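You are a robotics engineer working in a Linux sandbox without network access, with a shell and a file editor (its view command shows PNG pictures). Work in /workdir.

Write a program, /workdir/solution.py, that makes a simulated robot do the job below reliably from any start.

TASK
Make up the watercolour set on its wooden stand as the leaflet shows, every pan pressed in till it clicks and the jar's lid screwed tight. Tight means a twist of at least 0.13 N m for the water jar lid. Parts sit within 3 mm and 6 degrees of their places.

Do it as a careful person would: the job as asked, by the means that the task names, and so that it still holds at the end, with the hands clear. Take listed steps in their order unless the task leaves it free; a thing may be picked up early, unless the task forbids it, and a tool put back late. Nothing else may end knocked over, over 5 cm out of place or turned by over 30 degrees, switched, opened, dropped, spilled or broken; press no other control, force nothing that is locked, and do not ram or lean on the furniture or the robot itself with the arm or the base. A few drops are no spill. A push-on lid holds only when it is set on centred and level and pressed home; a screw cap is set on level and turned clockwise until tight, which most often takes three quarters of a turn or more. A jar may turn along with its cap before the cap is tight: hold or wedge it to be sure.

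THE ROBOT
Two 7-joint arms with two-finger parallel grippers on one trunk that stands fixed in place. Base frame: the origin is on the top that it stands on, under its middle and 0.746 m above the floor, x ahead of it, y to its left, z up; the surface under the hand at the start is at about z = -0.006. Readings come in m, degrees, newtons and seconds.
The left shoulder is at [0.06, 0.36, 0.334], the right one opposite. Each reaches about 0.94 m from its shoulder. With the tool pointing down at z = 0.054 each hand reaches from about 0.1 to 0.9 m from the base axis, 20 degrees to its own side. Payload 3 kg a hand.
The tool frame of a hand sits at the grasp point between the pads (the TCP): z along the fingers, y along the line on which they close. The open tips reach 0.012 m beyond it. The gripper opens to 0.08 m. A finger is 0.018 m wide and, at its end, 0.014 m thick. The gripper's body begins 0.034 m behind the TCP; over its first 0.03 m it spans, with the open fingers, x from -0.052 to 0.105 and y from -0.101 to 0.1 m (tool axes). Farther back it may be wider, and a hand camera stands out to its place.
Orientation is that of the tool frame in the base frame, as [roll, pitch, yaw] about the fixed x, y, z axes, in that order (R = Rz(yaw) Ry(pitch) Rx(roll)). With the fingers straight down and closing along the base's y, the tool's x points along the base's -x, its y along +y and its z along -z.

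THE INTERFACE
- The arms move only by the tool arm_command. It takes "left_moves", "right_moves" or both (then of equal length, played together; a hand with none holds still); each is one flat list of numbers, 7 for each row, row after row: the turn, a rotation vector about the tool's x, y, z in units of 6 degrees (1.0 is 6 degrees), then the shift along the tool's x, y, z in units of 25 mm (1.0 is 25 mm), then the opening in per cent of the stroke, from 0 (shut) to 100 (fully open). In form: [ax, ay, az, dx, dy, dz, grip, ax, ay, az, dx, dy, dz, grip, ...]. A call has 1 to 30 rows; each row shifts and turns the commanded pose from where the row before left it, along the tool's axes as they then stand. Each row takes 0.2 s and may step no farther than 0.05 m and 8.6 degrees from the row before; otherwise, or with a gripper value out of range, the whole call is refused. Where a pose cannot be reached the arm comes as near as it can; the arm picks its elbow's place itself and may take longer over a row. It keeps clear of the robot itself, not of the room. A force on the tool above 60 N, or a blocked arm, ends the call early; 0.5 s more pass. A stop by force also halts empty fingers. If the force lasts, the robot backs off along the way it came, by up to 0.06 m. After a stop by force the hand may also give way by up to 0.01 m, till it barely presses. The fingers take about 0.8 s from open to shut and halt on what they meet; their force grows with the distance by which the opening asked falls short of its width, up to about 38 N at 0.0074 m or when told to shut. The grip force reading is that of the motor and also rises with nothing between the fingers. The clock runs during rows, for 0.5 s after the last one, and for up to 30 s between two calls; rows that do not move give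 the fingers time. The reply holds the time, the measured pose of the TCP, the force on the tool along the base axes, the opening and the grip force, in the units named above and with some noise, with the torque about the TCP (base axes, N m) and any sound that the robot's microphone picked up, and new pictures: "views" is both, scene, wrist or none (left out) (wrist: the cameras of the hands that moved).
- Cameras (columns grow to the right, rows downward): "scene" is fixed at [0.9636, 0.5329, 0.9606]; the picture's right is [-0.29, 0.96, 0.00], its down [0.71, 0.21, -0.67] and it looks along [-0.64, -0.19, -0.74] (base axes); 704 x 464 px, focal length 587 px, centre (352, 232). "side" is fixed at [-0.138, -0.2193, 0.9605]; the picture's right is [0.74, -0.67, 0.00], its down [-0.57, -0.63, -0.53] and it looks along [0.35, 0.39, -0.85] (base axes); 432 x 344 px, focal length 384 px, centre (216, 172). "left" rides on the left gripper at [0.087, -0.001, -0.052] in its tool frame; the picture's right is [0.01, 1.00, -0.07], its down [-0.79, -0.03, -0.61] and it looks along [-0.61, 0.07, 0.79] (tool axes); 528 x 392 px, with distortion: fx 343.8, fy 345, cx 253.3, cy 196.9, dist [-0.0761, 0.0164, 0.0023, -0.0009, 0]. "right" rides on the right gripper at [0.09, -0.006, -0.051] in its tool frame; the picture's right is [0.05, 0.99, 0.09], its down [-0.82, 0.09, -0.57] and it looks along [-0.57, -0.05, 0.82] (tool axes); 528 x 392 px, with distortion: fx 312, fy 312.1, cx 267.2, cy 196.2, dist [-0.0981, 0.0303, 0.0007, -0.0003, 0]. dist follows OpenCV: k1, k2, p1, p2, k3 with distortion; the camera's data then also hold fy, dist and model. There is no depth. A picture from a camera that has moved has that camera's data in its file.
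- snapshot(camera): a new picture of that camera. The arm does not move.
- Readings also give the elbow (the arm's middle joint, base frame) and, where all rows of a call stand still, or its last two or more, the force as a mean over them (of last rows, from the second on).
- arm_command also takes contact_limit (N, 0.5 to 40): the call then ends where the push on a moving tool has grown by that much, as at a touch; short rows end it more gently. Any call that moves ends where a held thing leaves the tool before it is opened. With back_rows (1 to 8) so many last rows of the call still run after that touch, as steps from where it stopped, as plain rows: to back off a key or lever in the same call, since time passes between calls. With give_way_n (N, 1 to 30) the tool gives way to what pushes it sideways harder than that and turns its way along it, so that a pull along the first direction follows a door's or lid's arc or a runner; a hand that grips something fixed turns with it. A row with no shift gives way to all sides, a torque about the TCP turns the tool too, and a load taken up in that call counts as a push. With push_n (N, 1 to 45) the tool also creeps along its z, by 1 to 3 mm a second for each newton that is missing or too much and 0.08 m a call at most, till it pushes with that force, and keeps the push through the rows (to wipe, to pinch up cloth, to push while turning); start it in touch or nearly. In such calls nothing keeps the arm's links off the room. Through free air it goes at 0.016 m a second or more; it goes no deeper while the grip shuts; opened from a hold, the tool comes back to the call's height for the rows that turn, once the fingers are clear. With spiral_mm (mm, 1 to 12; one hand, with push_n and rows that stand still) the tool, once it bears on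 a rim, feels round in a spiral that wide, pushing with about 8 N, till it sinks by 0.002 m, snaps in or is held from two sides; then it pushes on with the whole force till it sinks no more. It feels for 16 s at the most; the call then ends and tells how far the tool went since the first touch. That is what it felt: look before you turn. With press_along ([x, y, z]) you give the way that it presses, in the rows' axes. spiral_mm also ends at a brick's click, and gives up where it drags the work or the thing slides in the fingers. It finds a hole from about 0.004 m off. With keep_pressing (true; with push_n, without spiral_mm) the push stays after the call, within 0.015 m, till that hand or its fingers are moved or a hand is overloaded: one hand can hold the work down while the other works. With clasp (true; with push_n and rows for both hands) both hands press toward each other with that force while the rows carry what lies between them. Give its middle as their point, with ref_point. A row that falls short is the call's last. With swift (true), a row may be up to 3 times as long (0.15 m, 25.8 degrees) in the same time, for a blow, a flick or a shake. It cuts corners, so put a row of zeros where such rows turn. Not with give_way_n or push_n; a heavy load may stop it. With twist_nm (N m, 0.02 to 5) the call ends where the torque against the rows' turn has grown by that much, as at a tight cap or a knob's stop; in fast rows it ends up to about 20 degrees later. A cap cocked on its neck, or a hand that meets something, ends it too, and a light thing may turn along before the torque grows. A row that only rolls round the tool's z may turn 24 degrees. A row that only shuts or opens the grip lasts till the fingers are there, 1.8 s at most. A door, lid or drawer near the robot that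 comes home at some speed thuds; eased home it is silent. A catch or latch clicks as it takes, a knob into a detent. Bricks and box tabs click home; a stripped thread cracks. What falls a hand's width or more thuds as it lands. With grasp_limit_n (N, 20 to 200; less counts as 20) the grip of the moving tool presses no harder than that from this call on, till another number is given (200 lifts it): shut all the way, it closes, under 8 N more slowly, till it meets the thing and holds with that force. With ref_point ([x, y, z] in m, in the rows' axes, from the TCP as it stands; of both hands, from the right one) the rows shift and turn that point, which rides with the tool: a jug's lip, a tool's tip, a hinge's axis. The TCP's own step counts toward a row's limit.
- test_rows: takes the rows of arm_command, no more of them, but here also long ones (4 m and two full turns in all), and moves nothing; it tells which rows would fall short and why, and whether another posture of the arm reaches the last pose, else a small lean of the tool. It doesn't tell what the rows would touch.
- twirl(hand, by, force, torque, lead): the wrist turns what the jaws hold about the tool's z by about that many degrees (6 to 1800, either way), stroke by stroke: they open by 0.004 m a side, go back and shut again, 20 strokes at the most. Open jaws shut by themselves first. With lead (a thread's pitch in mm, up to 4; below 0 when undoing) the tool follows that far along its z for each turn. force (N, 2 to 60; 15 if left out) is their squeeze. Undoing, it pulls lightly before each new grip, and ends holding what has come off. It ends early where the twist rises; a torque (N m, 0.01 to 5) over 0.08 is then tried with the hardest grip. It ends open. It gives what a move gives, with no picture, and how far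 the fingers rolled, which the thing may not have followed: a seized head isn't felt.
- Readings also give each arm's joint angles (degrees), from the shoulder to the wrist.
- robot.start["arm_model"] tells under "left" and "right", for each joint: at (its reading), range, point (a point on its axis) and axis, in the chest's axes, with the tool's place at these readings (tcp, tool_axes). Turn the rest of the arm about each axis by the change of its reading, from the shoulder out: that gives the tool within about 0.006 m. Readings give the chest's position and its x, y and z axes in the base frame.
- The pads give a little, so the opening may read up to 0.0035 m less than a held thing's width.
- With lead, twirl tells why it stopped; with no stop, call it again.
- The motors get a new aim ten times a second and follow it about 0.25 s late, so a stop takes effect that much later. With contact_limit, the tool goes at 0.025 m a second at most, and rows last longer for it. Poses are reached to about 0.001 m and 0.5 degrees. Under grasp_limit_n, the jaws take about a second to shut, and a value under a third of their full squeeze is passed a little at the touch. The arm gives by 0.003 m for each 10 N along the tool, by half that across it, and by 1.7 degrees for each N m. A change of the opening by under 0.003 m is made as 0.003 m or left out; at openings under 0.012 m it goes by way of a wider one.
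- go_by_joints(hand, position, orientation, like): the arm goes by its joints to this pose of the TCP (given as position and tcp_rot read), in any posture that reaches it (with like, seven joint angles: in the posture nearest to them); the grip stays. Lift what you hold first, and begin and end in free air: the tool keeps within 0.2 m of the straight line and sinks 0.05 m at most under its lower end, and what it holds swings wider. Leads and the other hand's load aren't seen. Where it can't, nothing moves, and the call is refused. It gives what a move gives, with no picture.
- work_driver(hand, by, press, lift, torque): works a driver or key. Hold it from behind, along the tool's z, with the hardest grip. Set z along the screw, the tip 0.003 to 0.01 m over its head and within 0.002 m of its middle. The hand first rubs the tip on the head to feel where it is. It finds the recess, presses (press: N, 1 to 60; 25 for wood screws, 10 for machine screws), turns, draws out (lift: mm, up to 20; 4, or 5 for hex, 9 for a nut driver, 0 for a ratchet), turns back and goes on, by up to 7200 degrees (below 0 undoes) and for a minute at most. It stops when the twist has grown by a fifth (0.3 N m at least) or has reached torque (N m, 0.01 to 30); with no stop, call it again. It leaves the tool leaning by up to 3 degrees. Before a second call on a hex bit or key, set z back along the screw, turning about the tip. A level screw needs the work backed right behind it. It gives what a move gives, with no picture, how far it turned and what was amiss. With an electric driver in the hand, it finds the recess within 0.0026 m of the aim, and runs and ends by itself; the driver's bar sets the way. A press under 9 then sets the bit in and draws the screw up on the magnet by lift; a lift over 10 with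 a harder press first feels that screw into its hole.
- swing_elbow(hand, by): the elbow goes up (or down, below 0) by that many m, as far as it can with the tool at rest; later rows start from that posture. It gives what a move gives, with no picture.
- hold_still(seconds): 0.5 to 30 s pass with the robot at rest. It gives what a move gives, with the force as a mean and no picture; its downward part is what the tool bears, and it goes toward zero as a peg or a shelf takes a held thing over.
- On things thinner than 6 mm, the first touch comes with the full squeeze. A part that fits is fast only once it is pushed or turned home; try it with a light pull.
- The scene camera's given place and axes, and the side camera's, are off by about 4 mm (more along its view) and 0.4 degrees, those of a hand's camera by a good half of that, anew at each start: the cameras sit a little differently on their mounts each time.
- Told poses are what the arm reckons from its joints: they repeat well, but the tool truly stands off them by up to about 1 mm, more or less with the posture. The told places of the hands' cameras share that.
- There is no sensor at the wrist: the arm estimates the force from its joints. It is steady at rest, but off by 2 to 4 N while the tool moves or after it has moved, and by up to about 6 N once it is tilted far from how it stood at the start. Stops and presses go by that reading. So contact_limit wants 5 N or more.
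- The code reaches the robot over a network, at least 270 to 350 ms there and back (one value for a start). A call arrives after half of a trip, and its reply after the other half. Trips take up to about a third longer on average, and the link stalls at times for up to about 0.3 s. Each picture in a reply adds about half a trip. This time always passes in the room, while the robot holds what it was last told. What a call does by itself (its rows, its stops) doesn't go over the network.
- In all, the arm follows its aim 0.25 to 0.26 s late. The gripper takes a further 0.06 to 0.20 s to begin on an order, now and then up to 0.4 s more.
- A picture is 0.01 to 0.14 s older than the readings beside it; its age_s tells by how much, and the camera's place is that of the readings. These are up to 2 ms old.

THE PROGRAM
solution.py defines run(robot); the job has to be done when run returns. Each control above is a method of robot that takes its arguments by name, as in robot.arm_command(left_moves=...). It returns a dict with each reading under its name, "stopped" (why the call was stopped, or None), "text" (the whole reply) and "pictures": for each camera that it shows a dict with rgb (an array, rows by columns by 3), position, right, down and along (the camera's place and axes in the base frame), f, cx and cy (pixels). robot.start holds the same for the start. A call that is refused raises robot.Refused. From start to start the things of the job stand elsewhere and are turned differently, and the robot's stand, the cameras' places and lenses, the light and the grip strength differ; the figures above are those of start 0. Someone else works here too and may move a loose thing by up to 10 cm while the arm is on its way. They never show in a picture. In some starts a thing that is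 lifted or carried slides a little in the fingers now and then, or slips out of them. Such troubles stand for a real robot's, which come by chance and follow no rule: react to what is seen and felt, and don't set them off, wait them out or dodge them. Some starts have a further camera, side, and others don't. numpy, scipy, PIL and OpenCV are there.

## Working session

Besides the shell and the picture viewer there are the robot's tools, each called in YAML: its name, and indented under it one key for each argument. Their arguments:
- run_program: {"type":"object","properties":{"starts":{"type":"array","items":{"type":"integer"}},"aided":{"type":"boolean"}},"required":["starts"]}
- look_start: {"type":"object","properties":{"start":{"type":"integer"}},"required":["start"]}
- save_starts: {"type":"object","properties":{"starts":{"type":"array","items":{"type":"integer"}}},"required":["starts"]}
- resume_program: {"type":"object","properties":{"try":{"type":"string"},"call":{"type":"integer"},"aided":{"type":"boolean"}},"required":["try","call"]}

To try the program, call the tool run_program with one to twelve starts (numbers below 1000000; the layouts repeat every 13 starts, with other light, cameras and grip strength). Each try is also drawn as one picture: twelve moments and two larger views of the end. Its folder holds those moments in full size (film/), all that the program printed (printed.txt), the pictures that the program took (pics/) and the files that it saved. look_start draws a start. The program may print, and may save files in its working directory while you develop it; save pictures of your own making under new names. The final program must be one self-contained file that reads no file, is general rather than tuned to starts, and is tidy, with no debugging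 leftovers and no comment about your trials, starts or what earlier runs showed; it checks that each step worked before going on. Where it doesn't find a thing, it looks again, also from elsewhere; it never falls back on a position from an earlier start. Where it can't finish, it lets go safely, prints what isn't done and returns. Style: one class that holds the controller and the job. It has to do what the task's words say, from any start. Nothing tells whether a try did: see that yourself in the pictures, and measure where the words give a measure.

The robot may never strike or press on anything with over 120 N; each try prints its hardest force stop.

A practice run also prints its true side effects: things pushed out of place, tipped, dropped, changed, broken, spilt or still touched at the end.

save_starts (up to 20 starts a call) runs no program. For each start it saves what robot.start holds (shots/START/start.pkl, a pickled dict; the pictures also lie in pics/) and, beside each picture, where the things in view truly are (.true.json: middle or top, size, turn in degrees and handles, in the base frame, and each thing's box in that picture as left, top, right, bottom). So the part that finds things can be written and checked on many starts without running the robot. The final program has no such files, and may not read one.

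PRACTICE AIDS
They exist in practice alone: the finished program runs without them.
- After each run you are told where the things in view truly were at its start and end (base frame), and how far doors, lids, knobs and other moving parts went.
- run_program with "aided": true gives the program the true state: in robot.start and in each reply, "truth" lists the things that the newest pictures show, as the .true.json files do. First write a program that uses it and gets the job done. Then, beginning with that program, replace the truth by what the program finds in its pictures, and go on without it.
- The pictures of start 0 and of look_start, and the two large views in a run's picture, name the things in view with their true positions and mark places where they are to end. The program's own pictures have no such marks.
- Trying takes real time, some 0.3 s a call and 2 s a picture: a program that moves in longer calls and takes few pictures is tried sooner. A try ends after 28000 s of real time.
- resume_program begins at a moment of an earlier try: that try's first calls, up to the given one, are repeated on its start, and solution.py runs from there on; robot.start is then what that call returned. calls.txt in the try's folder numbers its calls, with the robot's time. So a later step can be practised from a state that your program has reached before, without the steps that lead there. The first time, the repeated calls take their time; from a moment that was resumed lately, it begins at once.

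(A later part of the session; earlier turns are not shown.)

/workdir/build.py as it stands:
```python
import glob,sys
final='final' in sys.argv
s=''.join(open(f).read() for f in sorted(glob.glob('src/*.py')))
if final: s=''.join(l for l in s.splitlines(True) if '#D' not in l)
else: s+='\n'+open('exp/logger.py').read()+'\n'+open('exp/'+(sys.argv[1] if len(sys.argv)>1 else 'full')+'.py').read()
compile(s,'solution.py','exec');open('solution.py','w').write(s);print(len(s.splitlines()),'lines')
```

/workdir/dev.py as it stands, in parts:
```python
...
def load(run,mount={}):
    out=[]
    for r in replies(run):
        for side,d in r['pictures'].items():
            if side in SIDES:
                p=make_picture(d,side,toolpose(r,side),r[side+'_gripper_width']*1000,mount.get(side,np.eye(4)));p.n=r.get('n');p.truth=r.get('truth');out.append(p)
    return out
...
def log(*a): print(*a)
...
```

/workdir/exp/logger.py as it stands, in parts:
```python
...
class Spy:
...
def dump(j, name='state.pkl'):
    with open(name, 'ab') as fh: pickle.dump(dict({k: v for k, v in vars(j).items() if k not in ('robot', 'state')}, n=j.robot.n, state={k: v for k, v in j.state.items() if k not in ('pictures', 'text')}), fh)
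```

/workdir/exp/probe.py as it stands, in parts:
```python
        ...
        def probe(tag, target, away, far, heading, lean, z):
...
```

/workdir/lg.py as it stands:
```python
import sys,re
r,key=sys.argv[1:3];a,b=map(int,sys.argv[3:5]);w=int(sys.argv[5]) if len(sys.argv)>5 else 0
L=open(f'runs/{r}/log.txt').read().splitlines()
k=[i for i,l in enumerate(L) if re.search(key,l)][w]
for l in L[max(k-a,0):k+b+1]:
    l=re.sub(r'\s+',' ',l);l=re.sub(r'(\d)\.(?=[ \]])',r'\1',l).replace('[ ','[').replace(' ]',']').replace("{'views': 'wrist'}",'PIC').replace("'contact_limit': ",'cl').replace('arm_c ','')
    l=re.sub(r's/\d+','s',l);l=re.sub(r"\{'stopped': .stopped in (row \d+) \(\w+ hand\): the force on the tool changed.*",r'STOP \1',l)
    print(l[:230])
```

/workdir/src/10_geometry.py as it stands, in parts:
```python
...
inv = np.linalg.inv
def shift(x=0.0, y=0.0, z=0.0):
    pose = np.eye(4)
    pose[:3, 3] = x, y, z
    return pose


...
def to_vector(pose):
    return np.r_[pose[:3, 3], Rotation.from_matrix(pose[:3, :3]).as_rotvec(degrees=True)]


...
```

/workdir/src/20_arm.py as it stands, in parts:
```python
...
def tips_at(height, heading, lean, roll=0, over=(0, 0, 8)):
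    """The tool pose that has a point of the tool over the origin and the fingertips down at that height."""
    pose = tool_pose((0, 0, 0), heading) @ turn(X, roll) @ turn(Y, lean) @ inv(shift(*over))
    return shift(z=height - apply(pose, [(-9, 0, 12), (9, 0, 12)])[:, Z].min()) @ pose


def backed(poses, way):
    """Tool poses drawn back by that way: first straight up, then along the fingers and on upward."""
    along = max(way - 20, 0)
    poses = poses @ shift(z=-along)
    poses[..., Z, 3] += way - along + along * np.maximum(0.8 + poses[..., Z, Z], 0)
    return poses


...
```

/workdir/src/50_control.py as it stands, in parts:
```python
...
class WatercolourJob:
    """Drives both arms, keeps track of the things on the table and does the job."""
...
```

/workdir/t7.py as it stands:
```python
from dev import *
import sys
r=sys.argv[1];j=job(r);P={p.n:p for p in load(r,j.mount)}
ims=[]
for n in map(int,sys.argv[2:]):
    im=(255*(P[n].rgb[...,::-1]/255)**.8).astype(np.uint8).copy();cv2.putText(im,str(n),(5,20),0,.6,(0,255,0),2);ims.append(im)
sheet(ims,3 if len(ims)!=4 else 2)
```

run_program:
  starts: [4,9,12]
  aided: true

```text
start 4: the program ran to its end; ended at 3334 s after 1361 calls; force stops 0; side effects: none; picture: runs/014_start4/film.png
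truly, at the start (base frame, m): wooden paint stand middle [0.319, 0.111, 0.017], turned -89.0 degrees; mixing dish middle [0.111, -0.084, 0.01], turned -12.0 degrees; mixing dish middle [0.184, -0.178, 0.01], turned -31.0 degrees; square water jar middle [0.101, -0.161, 0.024], turned -84.0 degrees; block eraser middle [0.291, -0.146, 0.009], turned -32.0 degrees; red round brush middle [0.514, -0.224, 0.021], turned -118.0 degrees; blue wash brush middle [0.439, -0.183, 0.021], turned -118.0 degrees; yellow sketching pencil middle [0.477, -0.202, 0.021], turned -118.0 degrees; white paint pan middle [0.329, 0.349, 0.015], turned -85.0 degrees; yellow paint pan middle [0.255, 0.399, 0.015], turned -85.0 degrees; grey paint pan middle [0.324, 0.405, 0.015], turned -85.0 degrees; red paint pan middle [0.319, 0.461, 0.015], turned -85.0 degrees; pink paint pan middle [0.245, 0.511, 0.015], turned -85.0 degrees; orange paint pan middle [0.393, 0.411, 0.015], turned -85.0 degrees; blue paint pan middle [0.261, 0.342, 0.015], turned -85.0 degrees; green paint pan middle [0.314, 0.518, 0.015], turned -85.0 degrees
truly, at the end (base frame, m): wooden paint stand middle [0.319, 0.111, 0.017], turned -89.0 degrees; mixing dish middle [0.25, -0.014, 0.022], turned 157.0 degrees; mixing dish middle [0.316, -0.013, 0.022], turned -95.0 degrees; square water jar middle [0.181, -0.144, 0.022], turned -102.0 degrees; block eraser middle [0.277, 0.057, 0.021], turned -89.0 degrees; red round brush middle [0.351, 0.172, 0.032], turned -89.0 degrees; blue wash brush middle [0.379, 0.173, 0.032], turned -89.0 degrees; yellow sketching pencil middle [0.407, 0.173, 0.032], turned -89.0 degrees; white paint pan middle [0.329, 0.349, 0.015], turned -85.0 degrees; yellow paint pan middle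 [0.255, 0.399, 0.015], turned -85.0 degrees; grey paint pan middle [0.324, 0.405, 0.015], turned -85.0 degrees; red paint pan middle [0.319, 0.461, 0.015], turned -85.0 degrees; pink paint pan middle [0.245, 0.511, 0.015], turned -85.0 degrees; orange paint pan middle [0.393, 0.411, 0.015], turned -85.0 degrees; blue paint pan middle [0.261, 0.342, 0.015], turned -85.0 degrees; green paint pan middle [0.314, 0.518, 0.015], turned -85.0 degrees

start 9: the program ran to its end; ended at 959 s after 416 calls; force stops 0; side effects: none; picture: runs/014_start9/film.png
truly, at the start (base frame, m): wooden paint stand middle [0.289, -0.155, 0.008], turned -92.0 degrees; mixing dish middle [0.074, -0.243, 0.001], turned 6.0 degrees; mixing dish middle [0.19, -0.392, 0.001], turned -25.0 degrees; square water jar middle [0.12, -0.468, 0.015], turned -97.0 degrees; block eraser middle [0.263, -0.414, 0.0], turned 7.0 degrees; red round brush middle [0.413, -0.47, 0.012], turned -94.0 degrees; blue wash brush middle [0.329, -0.465, 0.012], turned -94.0 degrees; yellow sketching pencil middle [0.37, -0.465, 0.012], turned -94.0 degrees; white paint pan middle [0.274, 0.113, 0.007], turned -107.0 degrees; yellow paint pan middle [0.223, 0.189, 0.007], turned -107.0 degrees; purple paint pan middle [0.393, 0.26, 0.007], turned -107.0 degrees; red paint pan middle [0.308, 0.225, 0.007], turned -107.0 degrees; pink paint pan middle [0.256, 0.301, 0.007], turned -107.0 degrees; orange paint pan middle [0.36, 0.148, 0.007], turned -107.0 degrees; blue paint pan middle [0.206, 0.133, 0.007], turned -107.0 degrees; teal paint pan middle [0.343, 0.092, 0.007], turned -107.0 degrees
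truly, at the end (base frame, m): wooden paint stand middle [0.289, -0.155, 0.008], turned -92.0 degrees; mixing dish middle [0.278, -0.278, 0.014], turned -133.0 degrees; mixing dish middle [0.213, -0.275, 0.014], turned 0.0 degrees; square water jar middle [0.35, -0.281, 0.033], turned 33.0 degrees; block eraser middle [0.245, -0.206, 0.013], turned 88.0 degrees; red round brush middle [0.324, -0.098, 0.023], turned -92.0 degrees; blue wash brush middle [0.351, -0.099, 0.023], turned -92.0 degrees; yellow sketching pencil middle [0.378, -0.1, 0.023], turned -92.0 degrees; white paint pan middle [0.274, 0.113, 0.007], turned -107.0 degrees; yellow paint pan middle [0.223, 0.189, 0.007], turned -107.0 degrees; purple paint pan middle [0.393, 0.26, 0.007], turned -107.0 degrees; red paint pan middle [0.308, 0.225, 0.007], turned -107.0 degrees; pink paint pan middle [0.256, 0.301, 0.007], turned -107.0 degrees; orange paint pan middle [0.36, 0.148, 0.007], turned -107.0 degrees; blue paint pan middle [0.206, 0.133, 0.007], turned -107.0 degrees; teal paint pan middle [0.343, 0.092, 0.007], turned -107.0 degrees

start 12: the program ran to its end; ended at 1337 s after 506 calls; force stops 0; side effects: none; picture: runs/014_start12/film.png
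truly, at the start (base frame, m): wooden paint stand middle [0.352, -0.086, 0.011], turned -91.0 degrees; mixing dish middle [0.166, -0.287, 0.005], turned -21.0 degrees; mixing dish middle [0.179, -0.379, 0.005], turned 3.0 degrees; square water jar middle [0.214, -0.496, 0.018], turned -62.0 degrees; block eraser middle [0.259, -0.333, 0.004], turned -29.0 degrees; red round brush middle [0.439, -0.395, 0.015], turned -91.0 degrees; blue wash brush middle [0.358, -0.394, 0.015], turned -91.0 degrees; yellow sketching pencil middle [0.398, -0.393, 0.015], turned -91.0 degrees; white paint pan middle [0.321, 0.187, 0.01], turned -74.0 degrees; yellow paint pan middle [0.248, 0.218, 0.01], turned -74.0 degrees; orange paint pan middle [0.366, 0.252, 0.01], turned -74.0 degrees; red paint pan middle [0.293, 0.283, 0.01], turned -74.0 degrees; pink paint pan middle [0.221, 0.314, 0.01], turned -74.0 degrees; purple paint pan middle [0.338, 0.348, 0.01], turned -74.0 degrees; blue paint pan middle [0.262, 0.17, 0.01], turned -74.0 degrees; grey paint pan middle [0.307, 0.235, 0.01], turned -74.0 degrees
truly, at the end (base frame, m): wooden paint stand middle [0.352, -0.086, 0.011], turned -92.0 degrees; mixing dish middle [0.279, -0.202, 0.017], turned -40.0 degrees; mixing dish middle [0.179, -0.379, 0.005], turned 3.0 degrees; square water jar middle [0.413, -0.207, 0.035], turned -53.0 degrees; block eraser middle [0.31, -0.136, 0.016], turned 88.0 degrees; red round brush middle [0.385, -0.031, 0.025], turned -92.0 degrees; blue wash brush middle [0.412, -0.031, 0.025], turned -92.0 degrees; yellow sketching pencil middle [0.438, -0.032, 0.025], turned -92.0 degrees; white paint pan middle [0.321, 0.187, 0.01], turned -74.0 degrees; yellow paint pan middle [0.248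, 0.218, 0.01], turned -74.0 degrees; orange paint pan middle [0.366, 0.252, 0.01], turned -74.0 degrees; red paint pan middle [0.293, 0.283, 0.01], turned -74.0 degrees; pink paint pan middle [0.221, 0.314, 0.01], turned -74.0 degrees; purple paint pan middle [0.338, 0.348, 0.01], turned -74.0 degrees; blue paint pan middle [0.262, 0.17, 0.01], turned -74.0 degrees; grey paint pan middle [0.307, 0.235, 0.01], turned -74.0 degrees
```

```bash
cd /workdir && python chk.py runs/014_*; cat > ev.py <<'E'
"""compact event list of runs"""
import sys,re
for r in sys.argv[1:]:
    print('==',r);o='';t=0
    for l in open(r+'/log.txt'):
        l=re.sub(r'\s+',' ',l).replace('[ ','[').replace(' ]',']').strip();w=l.split()
        if l.startswith('#'):
            m=re.match(r'#(\d+) (\d+)s',l)
            if m:n,t=m.groups()
            if 'REFUSED' in l:o+=' refused'
            if 'left the tool' in l:o+=' DROP'
        elif l.startswith('PLAN'):
            m=re.match(r'PLAN (.*) (l|r)\w+ (\d+) (\d+) lean (\S+) tips (\S+) (\S+) cost \S+ \S+ (N|\[)',l);print(o);o=f'#{n} {t}s {m[1][-10:]} {m[2]}{m[5]}'+(' t'+m[6])*(m[6] in('10.5','36.5'))+' VIA'*(m[8]=='[')
        elif l.startswith('gripped'):o+=' g'+w[1]
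        elif l.startswith('INSERT'):o+=' i'+re.findall(r'\[(.*?)\]',l)[0].split()[2][:4]
        elif l.startswith('SEAT'):
            v=[float(x) for x in re.findall(r'\[(.*?)\]',l)[0].split()];o+=(' ok' if 'True' in l else ' OFF')+'('+','.join(f'{x:.1f}' for x in v[:3])+''.join(f',{x:.0f}' for x in v[3:] if 'True' not in l)+')'
        elif l.startswith('PRESSED'):o+=(' click' if 'True' in l else ' NOCLICK')+re.findall(r'\[(.*?)\]',l)[0].split()[2][:2]
        elif l.startswith(('TROUBLE','FAILED','Traceback','STAND AG','NO VIEW','TWIRL')) or 'Error' in l:o+=' <'+l.replace('TROUBLE ','').replace('the ','')[:60]+'>'
        elif l.startswith('found') and o.startswith('#'):o+=' found'+str([round(float(x)) for x in re.findall(r'\[(.*?)\]',l)[0].split()])+f' c{float(w[w.index("cost")+1]):.0f}'
    print(o,'END',t)
E
python ev.py runs/014_*
```

```text
014_start12 [0.24 0.24 0.16 0.25] []
014_start4 [0.26 0.45 0.73 0.12] []
014_start9 [0.16 0.07 0.14 0.26] []
== runs/014_start12

#63 164s ink eraser r36 g-3.04 i0.33 OFF(-1.1,0.5,-0.7,0,5,-0)
#83 201s ink eraser r12 OFF(-1.1,0.6,-0.7,0,5,0) g-3.04 i0.18 ok(0.9,0.6,0.4)
#102 233s white dish r47 g-1.49 i-0.4 ok(0.2,-0.2,-0.7)
#121 268s white dish r53 <hand does not get there>
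#125 279s white dish l-32 <hand does not get there>
#131 295s white dish l-32 <hand does not get there>
#135 304s white dish r53 <hand does not get there>
#141 322s white dish r53 <hand does not get there>
#145 332s white dish l-32 <hand does not get there>
#151 347s white dish l-32 <hand does not get there>
#155 357s white dish r53 <hand does not get there>
#161 375s white dish r53 <hand does not get there>
#165 385s white dish l-32 <hand does not get there> <FAILED white dish could not be fitted>
#171 401s t blue jar r36 VIA g-0.2 i0.35 OFF(-51.8,-37.6,5.2,0,-0,-0)
#190 446s t blue jar r0 OFF(-51.5,-37.5,5.6,0,-0,90) g-0.7 i0.2 ok(-0.3,0.1,0.1)
#209 484s low pencil l-12 g-1.53 i0.05 ok(0.4,0.2,0.0)
#230 526s wash brush l-12 g-1.53 i-0.0 ok(-0.6,-0.1,0.0)
#249 561s ound brush r0 g-1.53 i-0.2 ok(0.2,-0.7,0.0)
#271 600s black lid r24 g-1.97 i-2.1 ok(-0.6,-0.6,-3.4) OFF(-0.2,-0.3,-9.3,-0,0,-0)
#306 740s black lid r0 OFF(-0.0,-0.6,-9.0,-0,0,36) g-1.67 i-1.7 OFF(-0.9,0.4,-4.0,-0,0,0)
#325 775s black lid r0 OFF(-0.6,0.3,-4.0,-0,0,36) g-1.47 i-1.3 OFF(-0.1,-0.1,-4.1,-0,-0,-0)
#344 809s black lid r0 OFF(0.1,0.0,-4.2,-0,-0,36) g-0.97 i-1.7 OFF(-0.7,-1.0,-4.4,0,-0,0)
#363 844s black lid r0 OFF(-0.7,-1.1,-4.3,0,-0,36) g-0.77 i-2.1 ok(-0.5,-0.2,-3.9) OFF(-1.1,0.4,-6.9,-0,9,0)
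#398 1004s black lid r0 OFF(-1.3,0.3,-6.7,-3,8,-36) g-1.97 i-1.7 OFF(-0.6,0.8,-4.2,-0,0,0)
#417 1037s black lid r0 OFF(-0.6,0.7,-4.2,-0,0,54) g-1.47 i-1.6 ok(-0.6,0.1,-4.0) OFF(0.7,0.1,-8.9,0,-0,-0)
#452 1149s black lid r0 OFF(1.2,0.1,-8.6,0,-0,36) g-1.67 i-1.4 OFF(-1.0,-0.9,-4.1,-0,0,-0)
#471 1182s black lid r0 OFF(-1.2,-1.0,-4.2,-0,0,-54) g-1.67 i-1.7 ok(0.8,0.2,-4.0) ok(0.3,1.5,-3.9) END 1336
== runs/014_start4

#60 154s ink eraser l0 g-3.76 i-0.1 ok(0.2,0.1,0.2)
#79 190s white dish l-12 g-1.9 i-0.5 ok(-0.3,0.2,-0.2)
#98 228s white dish l0 g-1.9 i-0.3 ok(0.1,0.2,-0.3)
#117 265s t blue jar l0 g-0.29 DROP <arm was stopped on its way> <a jar is not to be seen> <a jar is not to be seen> <a jar is not to be seen> <a jar is not to be seen> <a jar is not to be seen> <a jar is not to be seen> <a jar is not to be seen> <a jar is not to be seen> <a jar is not to be seen> <FAILED light blue jar could not be fitted>
#1088 2833s low pencil r0 g-1.52 i0.41 ok(-0.2,0.2,0.0)
#1110 2876s wash brush r0 g-1.52 i0.47 ok(-0.4,0.6,0.0)
#1131 2913s ound brush r0 g-1.52 i0.35 ok(-0.5,0.3,0.0)
#1152 2951s black lid r12 g-1.04 i-1.3 <black lid is no longer there> found[388, -14, 25] c6
#1175 2994s black lid r0 OFF(-0.3,1.5,-47.7,0,0,-18) g-1.04 i-1.8 <black lid is no longer there> found[387, -13, 25] c7
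#1198 3035s black lid r0 OFF(-0.7,0.3,-47.5,0,0,-18) g-1.54 i-0.9 <black lid is no longer there> found[388, -13, 25] c6
#1221 3077s black lid r0 OFF(1.1,1.4,-47.7,0,0,-18) g-1.84 i-1.6 <black lid is no longer there> found[388, -12, 24] c7
#1244 3118s black lid r0 OFF(-0.7,0.9,-46.8,0,0,-18) g-2.14 i-1.6 <black lid is no longer there> found[388, -14, 25] c7
#1267 3159s black lid r0 OFF(0.7,1.1,-47.5,0,0,-18) g-1.34 i-1.8 <black lid is no longer there> found[387, -12, 25] c5
#1290 3201s black lid r0 OFF(-1.2,0.2,-47.6,0,0,-18) g-1.34 i-2.1 <black lid is no longer there> found[391, -15, 25] c8
#1313 3242s black lid r0 OFF(4.0,3.9,-43.3,9,-8,-18) <hand does not get there>
#1319 3257s black lid r12 OFF(2.5,2.2,-45.0,13,-1,-90) g-1.34 i-1.4 <black lid is no longer there> found[386, -15, 25] c7
#1342 3299s black lid r0 OFF(0.9,-0.3,-47.7,0,0,0) g-1.34 i-2.7 <black lid is no longer there> <FAILED black lid could not be fitted> END 3333
== runs/014_start9

#65 169s ink eraser r36 g-1.77 i0.2 ok(-0.6,0.2,0.2)
#85 205s white dish r47 g-2.66 i3.55 i-0.9 ok(0.6,-0.5,-0.7)
#106 243s white dish r53 g-2.66 i1.72 ok(0.5,-0.3,-0.8)
#125 278s t blue jar r53 g-0.34 i0.17 ok(0.4,-0.5,0.3)
#144 316s low pencil r-12 g-1.48 i-0.3 ok(0.6,-0.0,-0.0)
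#165 354s wash brush r-12 g-1.48 i0. ok(0.2,0.4,0.0)
#184 388s ound brush r0 g-1.48 i-0.3 ok(-0.1,-0.4,0.0)
#205 423s black lid r24 g-0.92 i-1.6 OFF(0.6,-0.7,-4.2,-0,-0,-0)
#224 458s black lid r24 OFF(0.5,-0.6,-4.7,0,-0,-36) g-1.22 i0.37 ok(0.4,0.1,0.9) OFF(-4.7,2.3,-0.6,0,-0,-0)
#261 597s black lid l-12 OFF(-0.0,-0.2,-9.9,0,-0,-36) g-1.42 i-0.9 OFF(0.4,0.9,-4.2,-0,0,0)
#280 631s black lid l0 OFF(1.1,1.1,-4.4,0,0,-90) g-1.22 i-2.0 OFF(0.5,-0.1,-4.0,-0,0,0)
#299 668s black lid l0 OFF(0.8,-0.2,-4.3,-0,0,0) g-1.22 i-1.6 OFF(0.3,-0.2,-4.1,0,0,0)
#318 700s black lid l0 ok(0.0,-0.2,-3.9) OFF(-9.2,-0.6,-3.8,0,0,0)
#339 812s black lid l0 OFF(-9.8,-0.5,-4.6,0,0,162) g-1.42 <STAND AGAIN 0.4 336 [0.48 -0.2 0.27 0. 0. -0.16]> <STAND AGAIN 0.46 494 [-0.09 0.04 0.04 0. 0. 0.01]> i-2.0 OFF(0.5,-0.9,-7.1,6,1,0)
#359 854s black lid l-12 OFF(0.2,-0.7,-7.2,6,-1,36) g-0.92 i-1.5 OFF(0.6,-0.8,-4.6,-0,0,0)
#378 888s black lid l0 OFF(1.0,-1.0,-4.6,-0,0,54) g-0.92 <STAND AGAIN 0.36 357 [0.36 -0.04 0.17 0. 0. 0.03]> <STAND AGAIN 0.44 551 [0.02 -0.04 0.13 0. 0. -0.01]> i-1.3 OFF(-0.1,-0.9,-10.3,0,-0,-0)
#397 924s black lid l0 OFF(0.2,-0.4,-9.7,0,-0,54) g-0.92 <STAND AGAIN 0.38 357 [0.34 -0.09 0.37 0. 0. -0.06]> <STAND AGAIN 0.43 553 [-0.01 0.11 0.11 0. 0. -0.02]> i-1.8 OFF(0.8,0.7,-4.3,0,0,0) <FAILED black lid could not be fitted> END 959
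```

```bash
cd /workdir && python lg.py 014_start12 "PLAN black lid" 0 75 | cut -c1-330 | grep -vE "^ ?(left_|chest|right_elbow|right_joint| stand| tilt)" | head -70
```

```text
PLAN black lid right 252 72 lean 24 tips 2.5 0 cost 1.02 1.34 None [-17 -4 0 162 -2 46 -2] [-5 4 21 139 14 58 25]
 #272 606s go_by r [325.4 -444.4 105.8] [180 -24 167] F [-1 0 3] w 35.7 q [-15 -4 -2 162 -2 46 -2] dq 2 
 #273 607s r [326.1 -443.6 105.7] [180 -24 167] F [-2 1 3] w 54.5 PIC 
 track black lid True q 1 1 shown 1 col 2.7 [0.15 -0.11 -6.02 0 0 0] [290.95 -435.86 -4.4]
 #274 609s r [294 -436.5 25.8] [-180 -24 167] F [-0 -1 3] w 54.5 
 #275 610s r [294.2 -436.5 26.2] [-180 -24 167] F [-0 -1 3] w 54.5 PIC 
 track black lid True q 0.81 0.88 shown 1 col 1.29 [0.06 -0.12 6.13 0 0 -0] [290.83 -435.92 1.73]
 #276 612s r [294.5 -437.4 13] [180 -24 167] F [-1 -0 2] w 54.5 {cl9} 
 #277 614s r [294.4 -437.3 13.2] [180 -24 167] F [-1 -1 3] w 38.6 
 gripped -1.97 [0.27 0.53 0.72 0.19 -0 0.01]
 #278 615s r [294.4 -437.3 13.2] [180 -24 167] F [-1 -1 3] w 38.6 PIC 
 #279 617s r [326.2 -444.2 106] [180 -24 167] F [0 -1 2] w 38.6 
 #280 619s go_by r [447.1 -216.5 164] [180 -24 161] F [-1 -2 1] w 38.6 q [-1 4 16 139 15 58 25] dq 5 
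 #281 620s r [447 -216.6 164] [-180 -24 161] F [-1 -2 1] w 38.6 PIC 
 #282 622s r [417.3 -206.9 90.3] [-180 -24 160] F [1 -1 2] w 38.6 
 #283 623s r [417.5 -206.9 90.6] [-180 -24 160] F [1 -1 2] w 38.6 PIC 
 #284 625s r [417.3 -206.2 78.9] [180 -24 161] F [0 -0 3] w 38.6 {cl7} 
 #285 628s r [416.3 -205.9 68.6] [-180 -24 161] F [-0 0 2] w 38.6 {cl7} 
 INSERT black lid (0, 0) [-0.74 0.44 -2.1] [-0.1 0.2 2.4]
 #286 629s r [416.4 -205.9 68.7] [-180 -24 161] F [0 0 2] w 42.8 
 #287 631s r [416 -206.4 90.5] [-180 -24 161] F [1 -2 0] w 42.8 
 #288 632s r [416 -206.5 90.3] [-180 -24 161] F [1 -3 0] w 66.7 PIC 
 #289 634s r [447.4 -216.5 164.6] [-180 -24 161] F [-1 -1 0] w 66.7 
 #290 635s r [447.3 -216.3 164.2] [-180 -24 161] F [-1 -1 0] w 66.7 PIC 
 track black lid True q 0.97 0.99 shown 0.95 col 0.69 [-0.61 -0.58 -3.35 0 0 -0.01] [413.19 -204.39 56.19]
 SEAT black lid True [-0.61 -0.58 -3.35 -0 0 -0.01]
 #291 637s go_by r [413.3 -204.1 164.4] [180 0 -180] F [1 -2 1] w 66.7 q [16 -9 9 159 3 30 22] dq 1 
 #292 639s r [413.4 -204.7 84.5] [180 -0 -180] F [0 0 3] w 50.6 
 #293 640s r [413.2 -204.8 84.8] [180 0 -180] F [0 0 3] w 50.6 PIC 
 #294 642s r [413.2 -204.3 63.8] [180 -0 -180] F [1 -1 3] w 50.6 {cl9} 
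 #295 649s twirl r [412.8 -204.6 63.6] [-180 -0 120] F [0 0 2] w 60.7 {'by': 60, 'force': 20, 'torque': 0.2, 'lead': 3} {'fingers rolled': 60.0, 'strokes': 1}
clock: 649.2
right_position: [0.4128, -0.2046, 0.0636]
right_tcp_rot: [-179.6, -0.1, 119.7]
right_contact_force: [0.3, 0.4, 2.3]
right_mean force: [0.26, 0.37, 2.27]
right_ft_torque: [0.14, -0.18, -0.23]
right_gripper_width: 0.0607
right_grasp_force: 0.1
fingers rolled: 60.0
strokes: 1
 #296 650s r [412.8 -204.6 63.6] [-180 -0 120] F [0 0 2] w 60.7 PIC 
 #297 666s twirl r [412.5 -205.1 62.5] [-180 0 80] F [-1 -2 2] w 61 {'by': 100, 'force': 20, 'torque': 0.2, 'lead': 3} {'fingers rolled': 100.0, 'strokes': 2}
clock: 666.5
right_position: [0.4125, -0.2051, 0.0625]
right_tcp_rot: [-179.8, 0.0, 79.8]
right_contact_force: [-0.9, -1.7, 1.7]
right_mean force: [-0.63, -1.53, 1.77]
right_ft_torque: [0.23, -0.14, -0.19]
```

```bash
cd /workdir && for r in 014_start4 010_start4; do python lg.py $r "left the tool" 5 1; echo; done; grep -c "left the tool" runs/01[04]*/log.txt; grep -m3 -A1 -B1 "fell short\|falls short\|would meet" runs/014_start12/log.txt | cut -c1-420
```

```text
 #122 277s l [101.6 -161.2 31.6] [180 0 96] F [-1 -0 -1] w 59.6 {cl9} 
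 #123 279s l [101.6 -161.1 31.5] [180 0 96] F [-1 -0 -1] w 44.8 
 gripped -0.29 [-0.21 -0.38 -0.44 0.1 -0 0.08]
 #124 280s l [101.6 -161.1 31.5] [180 0 96] F [-1 -0 -1] w 44.8 PIC 
 #125 282s l [101.5 -161.2 132.1] [180 0 96] F [0 -1 -2] w 44.8 
 #126 284s go_by l [256.7 -109.2 137.1] [180 -0 137] F [-0 -2 -0] w 6.7 q [58 12 9 136 -4 32 27] dq 22 {'stopped': 'stopped (left hand): the held thing left the tool; the commanded pose is now the measured one', 'heard': 'thud', '
TROUBLE the arm was stopped on its way

 #140 338s go_by l [322.8 110.2 131.4] [180 -12 -179] F [0 0 -2] w 21.6 q [11 -4 32 156 17 37 28] dq 2 
 #141 340s l [323.1 110.6 131.3] [180 -12 -179] F [0 0 -2] w 21.6 PIC 
 hold True 0.75 [-0.46 0 0 0 0 -0.02] 0.87 [1 0.2 -2.05 -0 -2.39 0.02]
 stand 1 365 [-0.51 1.05 0.91 0 0 -0.14]
 #142 342s l [308.8 110.5 52.2] [-180 -14 -179] F [-2 -0 1] w 15.1 
 #143 342s l [308.7 110.7 51.6] [-180 -14 -179] F [-2 0 0] w 0 PIC {'stopped': 'stopped in row 1 (left hand): the held thing left the tool; the commanded pose is now the measured one'}
TROUBLE the orange pan slipped out of the fingers

runs/010_start1/log.txt:0
runs/010_start11/log.txt:0
runs/010_start4/log.txt:1
runs/014_start12/log.txt:0
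runs/014_start4/log.txt:1
runs/014_start9/log.txt:0
  track white dish True q 1. 1. shown 1. col 0.95 [ 0.85 -0.26  0.64  0.    0.   -0.  ] [ 179.62 -379.43    5.16]
  #124 277s/259 arm_c r [ 188.6 -376.3   40.5] [ 180.  -53. -162.] F [0. 0. 0.] w 62.3  {'right hand out of reach, approached as far as the arm can': "row 5 (row 5: the arm would meet the robot's body; short by 0.004 m and 0.0 degrees)"}
TROUBLE the hand does not get there
--
  track white dish True q 0.81 0.81 shown 1. col 0.84 [ 0.1  -1.66  0.58  0.    0.   -0.  ] [ 180.91 -378.37    5.74]
  #130 293s/270 arm_c l [ 187.7 -376.5   43.1] [180.  32.  18.] F [-0.  3.  0.] w 63.  {'left hand out of reach, approached as far as the arm can': "row 4 (row 4: the arm would meet the robot's body; short by 0.005 m and 0.0 degrees)"}
TROUBLE the hand does not get there
--
  track white dish True q 0.79 0.79 shown 1. col 1.05 [-0.37 -0.66  0.05  0.    0.   -0.  ] [ 181.66 -378.29    5.79]
  #134 302s/280 arm_c l [ 188.3 -376.6   42.6] [-180.   32.   18.] F [0. 1. 0.] w 63.  {'left hand out of reach, approached as far as the arm can': "row 4 (row 4: the arm would meet the robot's body; short by 0.005 m and 0.0 degrees)"}
TROUBLE the hand does not get there
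```

```bash
cd /workdir && for r in 12 9; do grep -A14 "twirl" runs/014_start$r/log.txt | grep -vE "^(clock|right_(pos|tcp|con|gri|gra|joi|elb|mean)|left_(pos|tcp|con|gri|gra|joi|elb|mean)|chest|--|fingers rolled|strokes)|arm_c|track|SEAT|stand|tilt" | sed -E "s/ +/ /g; s/'force': 20, 'torque': 0.2, 'lead': 3//" | grep -E "twirl" | cut -c1-330 | head -12; done; grep -A32 "twirl r" runs/014_start12/log.txt | sed -n '/720/,+22p' | head -24 | tail -8;  python t7.py 014_start12 293 296 298 300 302 304
```

```text
 #295 649s/594 twirl r [ 412.8 -204.6 63.6] [-180. -0. 120.] F [0. 0. 2.] w 60.7 {'by': 60, } {'fingers rolled': 60.0, 'strokes': 1}
 #297 666s/615 twirl r [ 412.5 -205.1 62.5] [-180. 0. 80.] F [-1. -2. 2.] w 61. {'by': 100, } {'fingers rolled': 100.0, 'strokes': 2}
 #299 718s/673 twirl r [ 414.1 -206.2 59.4] [180. -0. 149.] F [-1. -1. 3.] w 61. {'by': 720, } {'stopped': 'the twist at the wrist rose to the torque asked for', 'fingers rolled': 518.0, 'strokes': 5}
 #301 733s/689 twirl r [ 413.8 -206.1 59.3] [180. -0. 144.] F [1. 1. 1.] w 59.6 {'by': 90, } {'stopped': 'the twist at the wrist rose to the torque asked for', 'fingers rolled': 1.0, 'strokes': 2}
 #387 893s/844 twirl r [ 413.2 -204.9 64.5] [180. 0. 120.] F [-0. -0. 2.] w 60.7 {'by': 60, } {'fingers rolled': 60.0, 'strokes': 1}
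 #389 910s/862 twirl r [ 412.8 -205.8 64.4] [-180. 0. 80.] F [-0. 1. 3.] w 60.7 {'by': 100, } {'fingers rolled': 100.0, 'strokes': 2}
 #391 966s/921 twirl r [ 412.2 -204. 66. ] [-180. -0. 80.] F [-1. -0. 2.] w 60.5 {'by': 720, } {'fingers rolled': 720.0, 'strokes': 5}
 #393 997s/951 twirl r [ 412.8 -203.7 66.5] [179. -0. 128.] F [-1. 0. 3.] w 60.7 {'by': 90, } {'stopped': 'the twist at the wrist rose to the torque asked for', 'fingers rolled': 62.0, 'strokes': 3}
 #441 1086s/1037 twirl r [ 413.5 -204.3 63.3] [-180. -0. 120.] F [-1. -0. 2.] w 60.7 {'by': 60, } {'fingers rolled': 60.0, 'strokes': 1}
 #443 1103s/1055 twirl r [ 413.3 -204.9 63. ] [-180. 0. 80.] F [-2. 1. 4.] w 60.7 {'by': 100, } {'fingers rolled': 100.0, 'strokes': 2}
 #445 1127s/1078 twirl r [ 412.9 -204.6 62.9] [ 180. 0. -108.] F [ 0. -1. 3.] w 60.5 {'by': 720, } {'stopped': 'the twist at the wrist rose to the torque asked for', 'fingers rolled': 2.0, 'strokes': 2}
 #447 1142s/1093 twirl r [ 412.9 -204.4 62.9] [ 180. 0. -121.] F [-2. 0. 4.] w 60.7 {'by': 90, } {'stopped': 'the twist at the wrist rose to the torque asked for', 'fingers rolled': 9.0, 'strokes': 2}
right_gripper_width: 0.061
right_grasp_force: 0.1
right_joint angles: [39.1, 11.9, -12.5, 157.1, 13.6, 11.7, 44.2]
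right_elbow: [0.1829, -0.2831, 0.627]
chest position: [0.0, -0.0, 0.334]
chest axes: [[1.0, 0.0, 0.0], [0.0, 1.0, 0.0], [0.0, 0.0, 1.0]]
fingers rolled: 518.0
  #391 966s/921 twirl r [ 412.2 -204.    66. ] [-180.   -0.   80.] F [-1. -0.  2.] w 60.5 {'by': 720, 'force': 20, 'torque': 0.2, 'lead': 3} {'fingers rolled': 720.0, 'strokes': 5}
```

View /workdir/v/a.png

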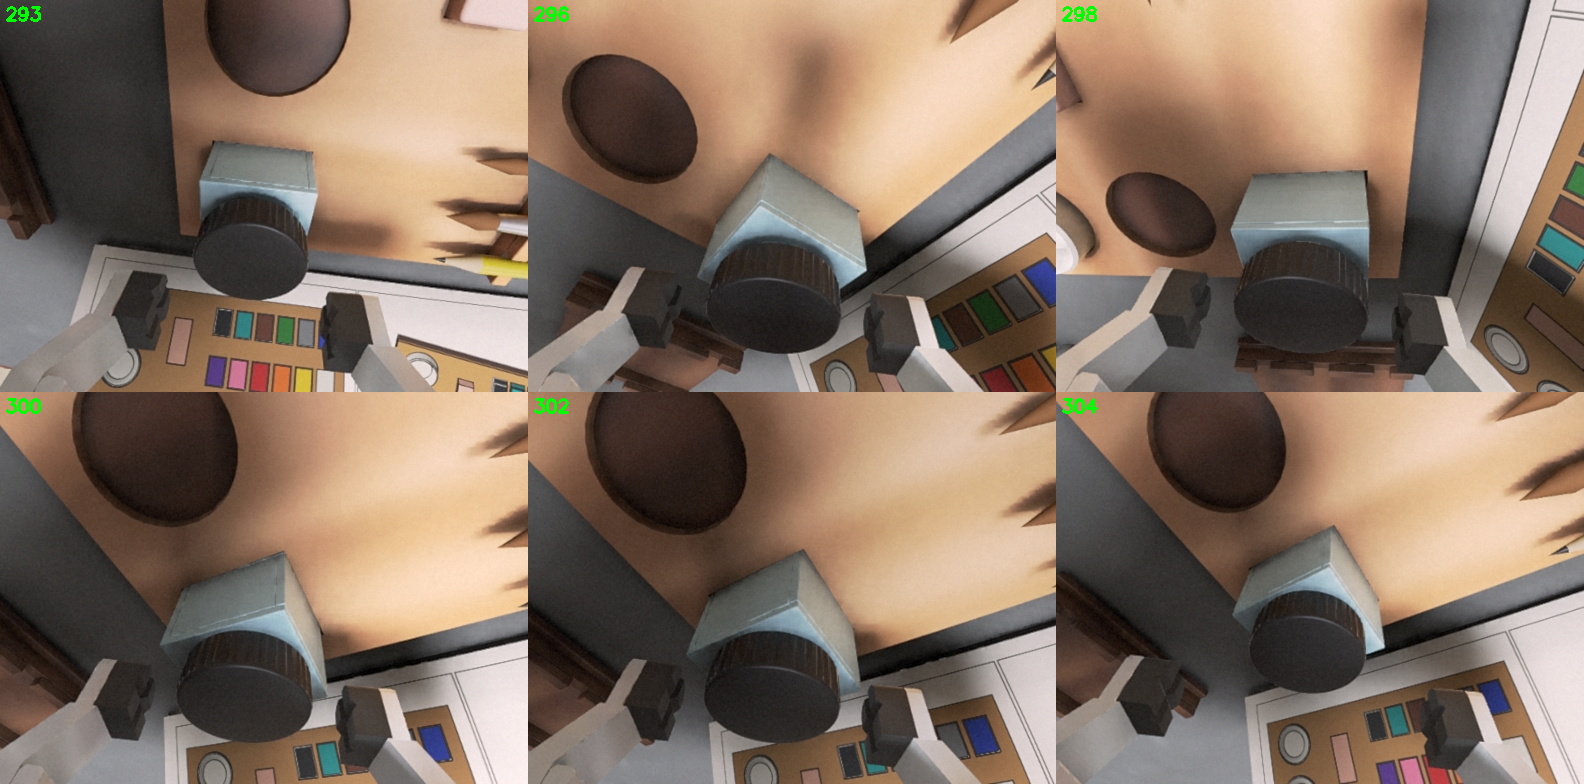

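```bash
cd /workdir && grep "twirl" runs/014_start9/log.txt | sed -E "s/ +/ /g; s/'force': 20, 'torque': 0.2, 'lead': 3//" | cut -c1-250;  grep -A24 "#299 " runs/014_start12/log.txt | grep -E "torque|twist|stop" | cut -c1-300 | tail -5; ls runs/014_start12; tail -3 runs/014_start12/calls.txt | cut -c1-200
```

```text
 #250 513s/493 twirl l [ 349.8 -280.1 67.2] [180. -0. 120.] F [ 0. 0. -1.] w 62.2 {'by': 60, } {'head pan, tilt': [-29.5, 56.1], 'fingers rolled': 60.0, 'strokes': 1}
 #252 523s/505 twirl l [ 349.4 -280.5 66.8] [-180. 0. 20.] F [-1. -0. -0.] w 61.1 {'by': 100, } {'head pan, tilt': [-29.5, 56.1], 'fingers rolled': 100.0, 'strokes': 2}
 #254 574s/562 twirl l [ 349.7 -280.2 63.2] [-180. -1. 59.] F [0. 3. 1.] w 61.1 {'by': 720, } {'stopped': 'the twist at the wrist rose to the torque asked for', 'head pan, tilt': [-29.5, 56.1], 'fingers rolled': 491.0, 'strokes': 6}
 #256 590s/578 twirl l [ 349.4 -280.3 63.1] [180. -1. 48.] F [2. 1. 0.] w 62.4 {'by': 90, } {'stopped': 'the twist at the wrist rose to the torque asked for', 'head pan, tilt': [-29.5, 56.1], 'fingers rolled': 8.0, 'strokes': 2}
 #328 723s/714 twirl l [ 349.6 -279.6 62.5] [-180. -0. 30.] F [-1. 1. 1.] w 63.4 {'by': 60, } {'head pan, tilt': [-29.5, 56.1], 'fingers rolled': 60.0, 'strokes': 1}
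 #330 732s/727 twirl l [ 349.5 -279.4 62.1] [180. 0. -70.] F [ 1. 1. -1.] w 63.4 {'by': 100, } {'head pan, tilt': [-29.5, 56.1], 'fingers rolled': 100.0, 'strokes': 2}
 #332 788s/784 twirl l [ 349.2 -277.9 62. ] [-180. 0. -71.] F [ 2. 0. -2.] w 62.4 {'by': 720, } {'head pan, tilt': [-29.5, 56.1], 'fingers rolled': 720.0, 'strokes': 5}
 #334 805s/804 twirl l [ 348.3 -277.6 61.6] [ 180. 0. -100.] F [ 3. 0. -1.] w 61.1 {'by': 90, } {'head pan, tilt': [-29.5, 56.1], 'fingers rolled': 90.0, 'strokes': 2}
  #299 718s/673 twirl r [ 414.1 -206.2   59.4] [180.  -0. 149.] F [-1. -1.  3.] w 61. {'by': 720, 'force': 20, 'torque': 0.2, 'lead': 3} {'stopped': 'the twist at the wrist rose to the torque asked for', 'fingers rolled': 518.0, 'strokes': 5}
left_ft_torque: [-0.09, 0.14, 0.08]
right_ft_torque: [0.13, -0.15, -0.33]
stopped: the twist at the wrist rose to the torque asked for
calls.txt
film
film.png
log.txt
pics
printed.txt
shots.pkl
solution.py
state.pkl
504 1333.4 s arm_command
505 1335.2 s arm_command
506 1336.3 s arm_command
```

```bash
cd /workdir && cat exp/probe.py; ls runs | tail -22 | tr '\n' ' '; grep -h "test_rows" runs/01[12]*/log.txt | cut -c1-400 | sed -E 's/#[0-9]+//; s/[0-9.]+/N/g' | sort | uniq -c | sort -rn | head; python lg.py 010_start4 "PLAN black lid" 0 26 | tail -14
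```

```text
def run(robot):
    j = WatercolourJob(Spy(robot))
    out=[]
    try:
        for j.side in SIDES:
            j.glide(shift(z=max(400 - j.tool()[Z, 3], 0)) @ j.tool(), pace=40)
        j.use('left'); j.use('right')
        j.table=0; j.easel=shift(1500,0,0)
        def probe(tag, target, away, far, heading, lean, z):
            d=np.array([np.cos(np.radians(away)),np.sin(np.radians(away)),0])
            a=tool_pose(np.r_[target,z]+far*d,heading,lean)
            goals=[shift(*-d*8*i)@a for i in range(26)]
            rows=[];here=j.aim['right']
            for g in goals:
                s=to_vector(inv(here)@g);rows+=[*s[3:]/6,*s[:3]/25,60.];here=g
            r=robot.test_rows(right_moves=[float(x) for x in rows])
            out.append((tag,away,heading,lean,z,np.array(goals),r['text']))
        def start(target, away, far, heading, lean):
            d=np.array([np.cos(np.radians(away)),np.sin(np.radians(away)),0])
            c,q=j.best_postures('right',tool_pose(np.r_[target,200]+far*d,heading,lean)[None,None])
            try:
                require(np.isfinite(c[0]),'no posture');j.travel(q[0]);return True
            except RuntimeError as e: log(e,target,away,heading,lean)
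        for tag,target,away,far,heading,lean in [('own',(60,-360),a,250,a,l) for a in (0,50,100,-60) for l in (36,50,70)]+[('mast',(0,0),10,200,10,l) for l in(45,70)]+[('mast',(0,0),180,260,180,l) for l in(45,70)]+[('other',(60,360),-100,220,-100,l) for l in(30,50)]:
            if start(target,away,far,heading,lean):
                for z in (25,90): probe(tag,target,away,far,heading,lean,z)
    except Exception: log(traceback.format_exc())
    pickle.dump(out,open('probe.pkl','wb'))
009_start11 009_start12 009_start21 009_start4 009_start6 009_start7 009_start9 010_start1 010_start11 010_start4 011_start10 012_start10 013_start0 013_start10 013_start12 013_start2 013_start7 013_start8 013_start9 014_start12 014_start4 014_start9  hold False 1 [0.42 0.23 0 0 0 0] 1 [0.04 0.2 0.32 -0.04 -0.7 -0]
 stand 0.78 78 [-0.54 0.62 -0.31 0 0 0.04]
 #1110 2118s l [388.6 -13.3 86.6] [-180 0 91] F [-3 1 0] w 40.9 
 #1111 2119s l [388.5 -13.3 86.6] [-180 0 91] F [-3 1 0] w 40.9 PIC 
 hold True 0.76 [3.62 0.09 0 0 0 0] 1 [-0.33 -0.18 2.26 0.02 -1.01 0]
 stand 0.91 55 [0.59 -0.03 -0.18 0 0 -0.03]
 #1112 2120s l [388.7 -13.6 77.8] [180 -1 91] F [-1 0 4] w 40.9 
 #1113 2121s l [388.7 -13.4 77.7] [180 -1 91] F [-0 0 5] w 40.9 PIC 
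 hold False 0.99 [-0.39 0.17 0 0 0 0] 0.99 [-0.22 0.15 -0.13 -0 -0.36 -0]
 stand 0.88 50 [0.05 0.01 -0 0 0 0.01]
 #1114 2123s l [388.8 -13.5 77.7] [180 -1 91] F [-1 2 3] w 40.9 {cl7} STOP row 4
 INSERT black lid (0, 0) [-0.08 0.45 -8.77 -0.18 -0.11 -0.13] [-0.7 1.5 3.3]
 #1115 2124s l [388 -13.6 80.6] [-180 -1 91] F [-1 0 1] w 40.9 
 #1116 2125s l [388.9 -12.6 78.1] [-180 -1 90] F [-3 0 3] w 40.9 
```

```bash
cd /workdir && cat > exp/probe2.py <<'E'
def run(robot):
    j = WatercolourJob(Spy(robot)); out=[]
    try:
        import os; log(os.path.exists('/workdir/runs/014_start12/state.pkl'))
        side='right'
        for lean in (24,36,47,53,60,70,-24,-32):
            for h in range(-60,61,15):
                g=shift(179,-379,-4.3)@tips_at(7,h+180*(lean>0),lean)
                rows=[];here=j.aim[side]
                for G in (backed(g,100),backed(g,20),g):
                    s=to_vector(inv(here)@G);rows+=[*s[3:]/6,*s[:3]/25,66.];here=G
                r=robot.test_rows(**{side+'_moves':[float(x) for x in rows]})
                out.append((lean,h,r))
    except Exception: log(traceback.format_exc())
    pickle.dump(out,open('probe.pkl','wb'))
E
python build.py probe2
```

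```text
1527 lines
```

resume_program:
  try: "014_start12"
  call: 123

```text
start 12: the program ran to its end; ended at 301 s after 72 calls; force stops 0; side effects: none; picture: runs/015_start12/film.png
truly, at the start (base frame, m): wooden paint stand middle [0.352, -0.086, 0.011], turned -91.0 degrees; mixing dish middle [0.166, -0.287, 0.005], turned -21.0 degrees; mixing dish middle [0.179, -0.379, 0.005], turned 3.0 degrees; square water jar middle [0.214, -0.496, 0.018], turned -62.0 degrees; block eraser middle [0.259, -0.333, 0.004], turned -29.0 degrees; red round brush middle [0.439, -0.395, 0.015], turned -91.0 degrees; blue wash brush middle [0.358, -0.394, 0.015], turned -91.0 degrees; yellow sketching pencil middle [0.398, -0.393, 0.015], turned -91.0 degrees; white paint pan middle [0.321, 0.187, 0.01], turned -74.0 degrees; yellow paint pan middle [0.248, 0.218, 0.01], turned -74.0 degrees; orange paint pan middle [0.366, 0.252, 0.01], turned -74.0 degrees; red paint pan middle [0.293, 0.283, 0.01], turned -74.0 degrees; pink paint pan middle [0.221, 0.314, 0.01], turned -74.0 degrees; purple paint pan middle [0.338, 0.348, 0.01], turned -74.0 degrees; blue paint pan middle [0.262, 0.17, 0.01], turned -74.0 degrees; grey paint pan middle [0.307, 0.235, 0.01], turned -74.0 degrees
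truly, at the end (base frame, m): wooden paint stand middle [0.352, -0.086, 0.011], turned -91.0 degrees; mixing dish middle [0.282, -0.203, 0.017], turned -39.0 degrees; mixing dish middle [0.179, -0.379, 0.005], turned 3.0 degrees; square water jar middle [0.214, -0.496, 0.018], turned -62.0 degrees; block eraser middle [0.311, -0.137, 0.016], turned 89.0 degrees; red round brush middle [0.439, -0.395, 0.015], turned -91.0 degrees; blue wash brush middle [0.358, -0.394, 0.015], turned -91.0 degrees; yellow sketching pencil middle [0.398, -0.393, 0.015], turned -91.0 degrees; white paint pan middle [0.321, 0.187, 0.01], turned -74.0 degrees; yellow paint pan middle [0.248, 0.218, 0.01], turned -74.0 degrees; orange paint pan middle [0.366, 0.252, 0.01], turned -74.0 degrees; red paint pan middle [0.293, 0.283, 0.01], turned -74.0 degrees; pink paint pan middle [0.221, 0.314, 0.01], turned -74.0 degrees; purple paint pan middle [0.338, 0.348, 0.01], turned -74.0 degrees; blue paint pan middle [0.262, 0.17, 0.01], turned -74.0 degrees; grey paint pan middle [0.307, 0.235, 0.01], turned -74.0 degrees
```

```bash
cd /workdir && head -1 runs/015_start12/log.txt; python - <<'E'
import pickle,re
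O=pickle.load(open('runs/015_start12/probe.pkl','rb'))
print({k:str(v)[:300] for k,v in O[0][2].items()}); print(O[-1][2]['text'])
for lean in dict.fromkeys(o[0] for o in O):
    print(lean,[ (re.findall(r'short by 0\.(\d+)',r['text']),'A' if 'another posture' in r['text'] and 'no other' not in r['text'] else '') for l,h,r in O if l==lean])
print({re.sub(r'-?[0-9.]+','N',o[2]['text'].split('\n',1)[-1])[-200:] for o in O})
E
```

```text
True
{'stopped': 'None', 'text': "right hand would fall short: row 1, 2, 3 (row 1: the arm would meet the robot's body; short by 0.05 m and 62.0 degrees; no clear posture reaches the last pose from here)", 'right hand would fall short': "row 1, 2, 3 (row 1: the arm would meet the robot's body; short by 0.05 m and 62.0 degrees; no clear posture reaches the last pose from here)", 'pictures': '{}'}
right hand would fall short: row 1, 2, 3 (row 1: joint 4 at its end (1 is at the shoulder); short by 0.086 m and 74.0 degrees; no clear posture reaches the last pose from here)
24 [(['05'], ''), (['062'], ''), (['067'], ''), (['072'], ''), (['076'], ''), (['078'], ''), (['058'], ''), (['052'], ''), (['043'], '')]
36 [(['058'], ''), (['067'], ''), (['076'], ''), (['084'], ''), (['089'], ''), (['092'], ''), (['07'], ''), (['063'], ''), (['05'], '')]
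47 [(['063'], ''), (['075'], ''), (['085'], ''), (['093'], ''), (['099'], ''), (['103'], ''), (['08'], ''), (['069'], ''), (['055'], '')]
53 [(['066'], ''), (['079'], ''), (['09'], ''), (['098'], ''), (['104'], ''), (['108'], ''), (['084'], ''), (['073'], ''), (['057'], '')]
60 [(['07'], ''), (['084'], ''), (['095'], ''), (['103'], ''), (['109'], ''), (['113'], ''), (['088'], ''), (['077'], ''), (['058'], '')]
70 [(['074'], ''), (['089'], ''), (['1'], ''), (['108'], ''), (['114'], ''), (['118'], ''), (['093'], ''), (['081'], ''), (['06'], '')]
-24 [(['057'], ''), (['064'], ''), (['069'], ''), (['073'], ''), (['083'], ''), (['079'], ''), (['083'], ''), (['076'], ''), (['077'], '')]
-32 [(['064'], ''), (['072'], ''), (['085'], ''), (['083'], ''), (['093'], ''), (['089'], ''), (['093'], ''), (['086'], ''), (['086'], '')]
{", N, N (row N: the arm would meet the robot's body; short by N m and N degrees; no clear posture reaches the last pose from here; it does with the tool turned by [N, N, N] degrees about the base axes)", 'right hand would fall short: row N, N, N (row N: joint N at its end (N is at the shoulder); short by N m and N degrees; no clear posture reaches the last pose from here)', "right hand would fall short: row N, N, N (row N: the arm would meet the robot's body; short by N m and N degrees; no clear posture reaches the last pose from here)"}
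```

```bash
cd /workdir && sed -i 's/h+180\*(lean>0)/h+180*(lean<0)/; s/range(-60,61,15)/range(-63,64,9)/; s/(24,36,47,53,60,70,-24,-32)/(36,47,53,57,60,65,70,-24,-32)/' exp/probe2.py && python build.py probe2
```

```text
1527 lines
```

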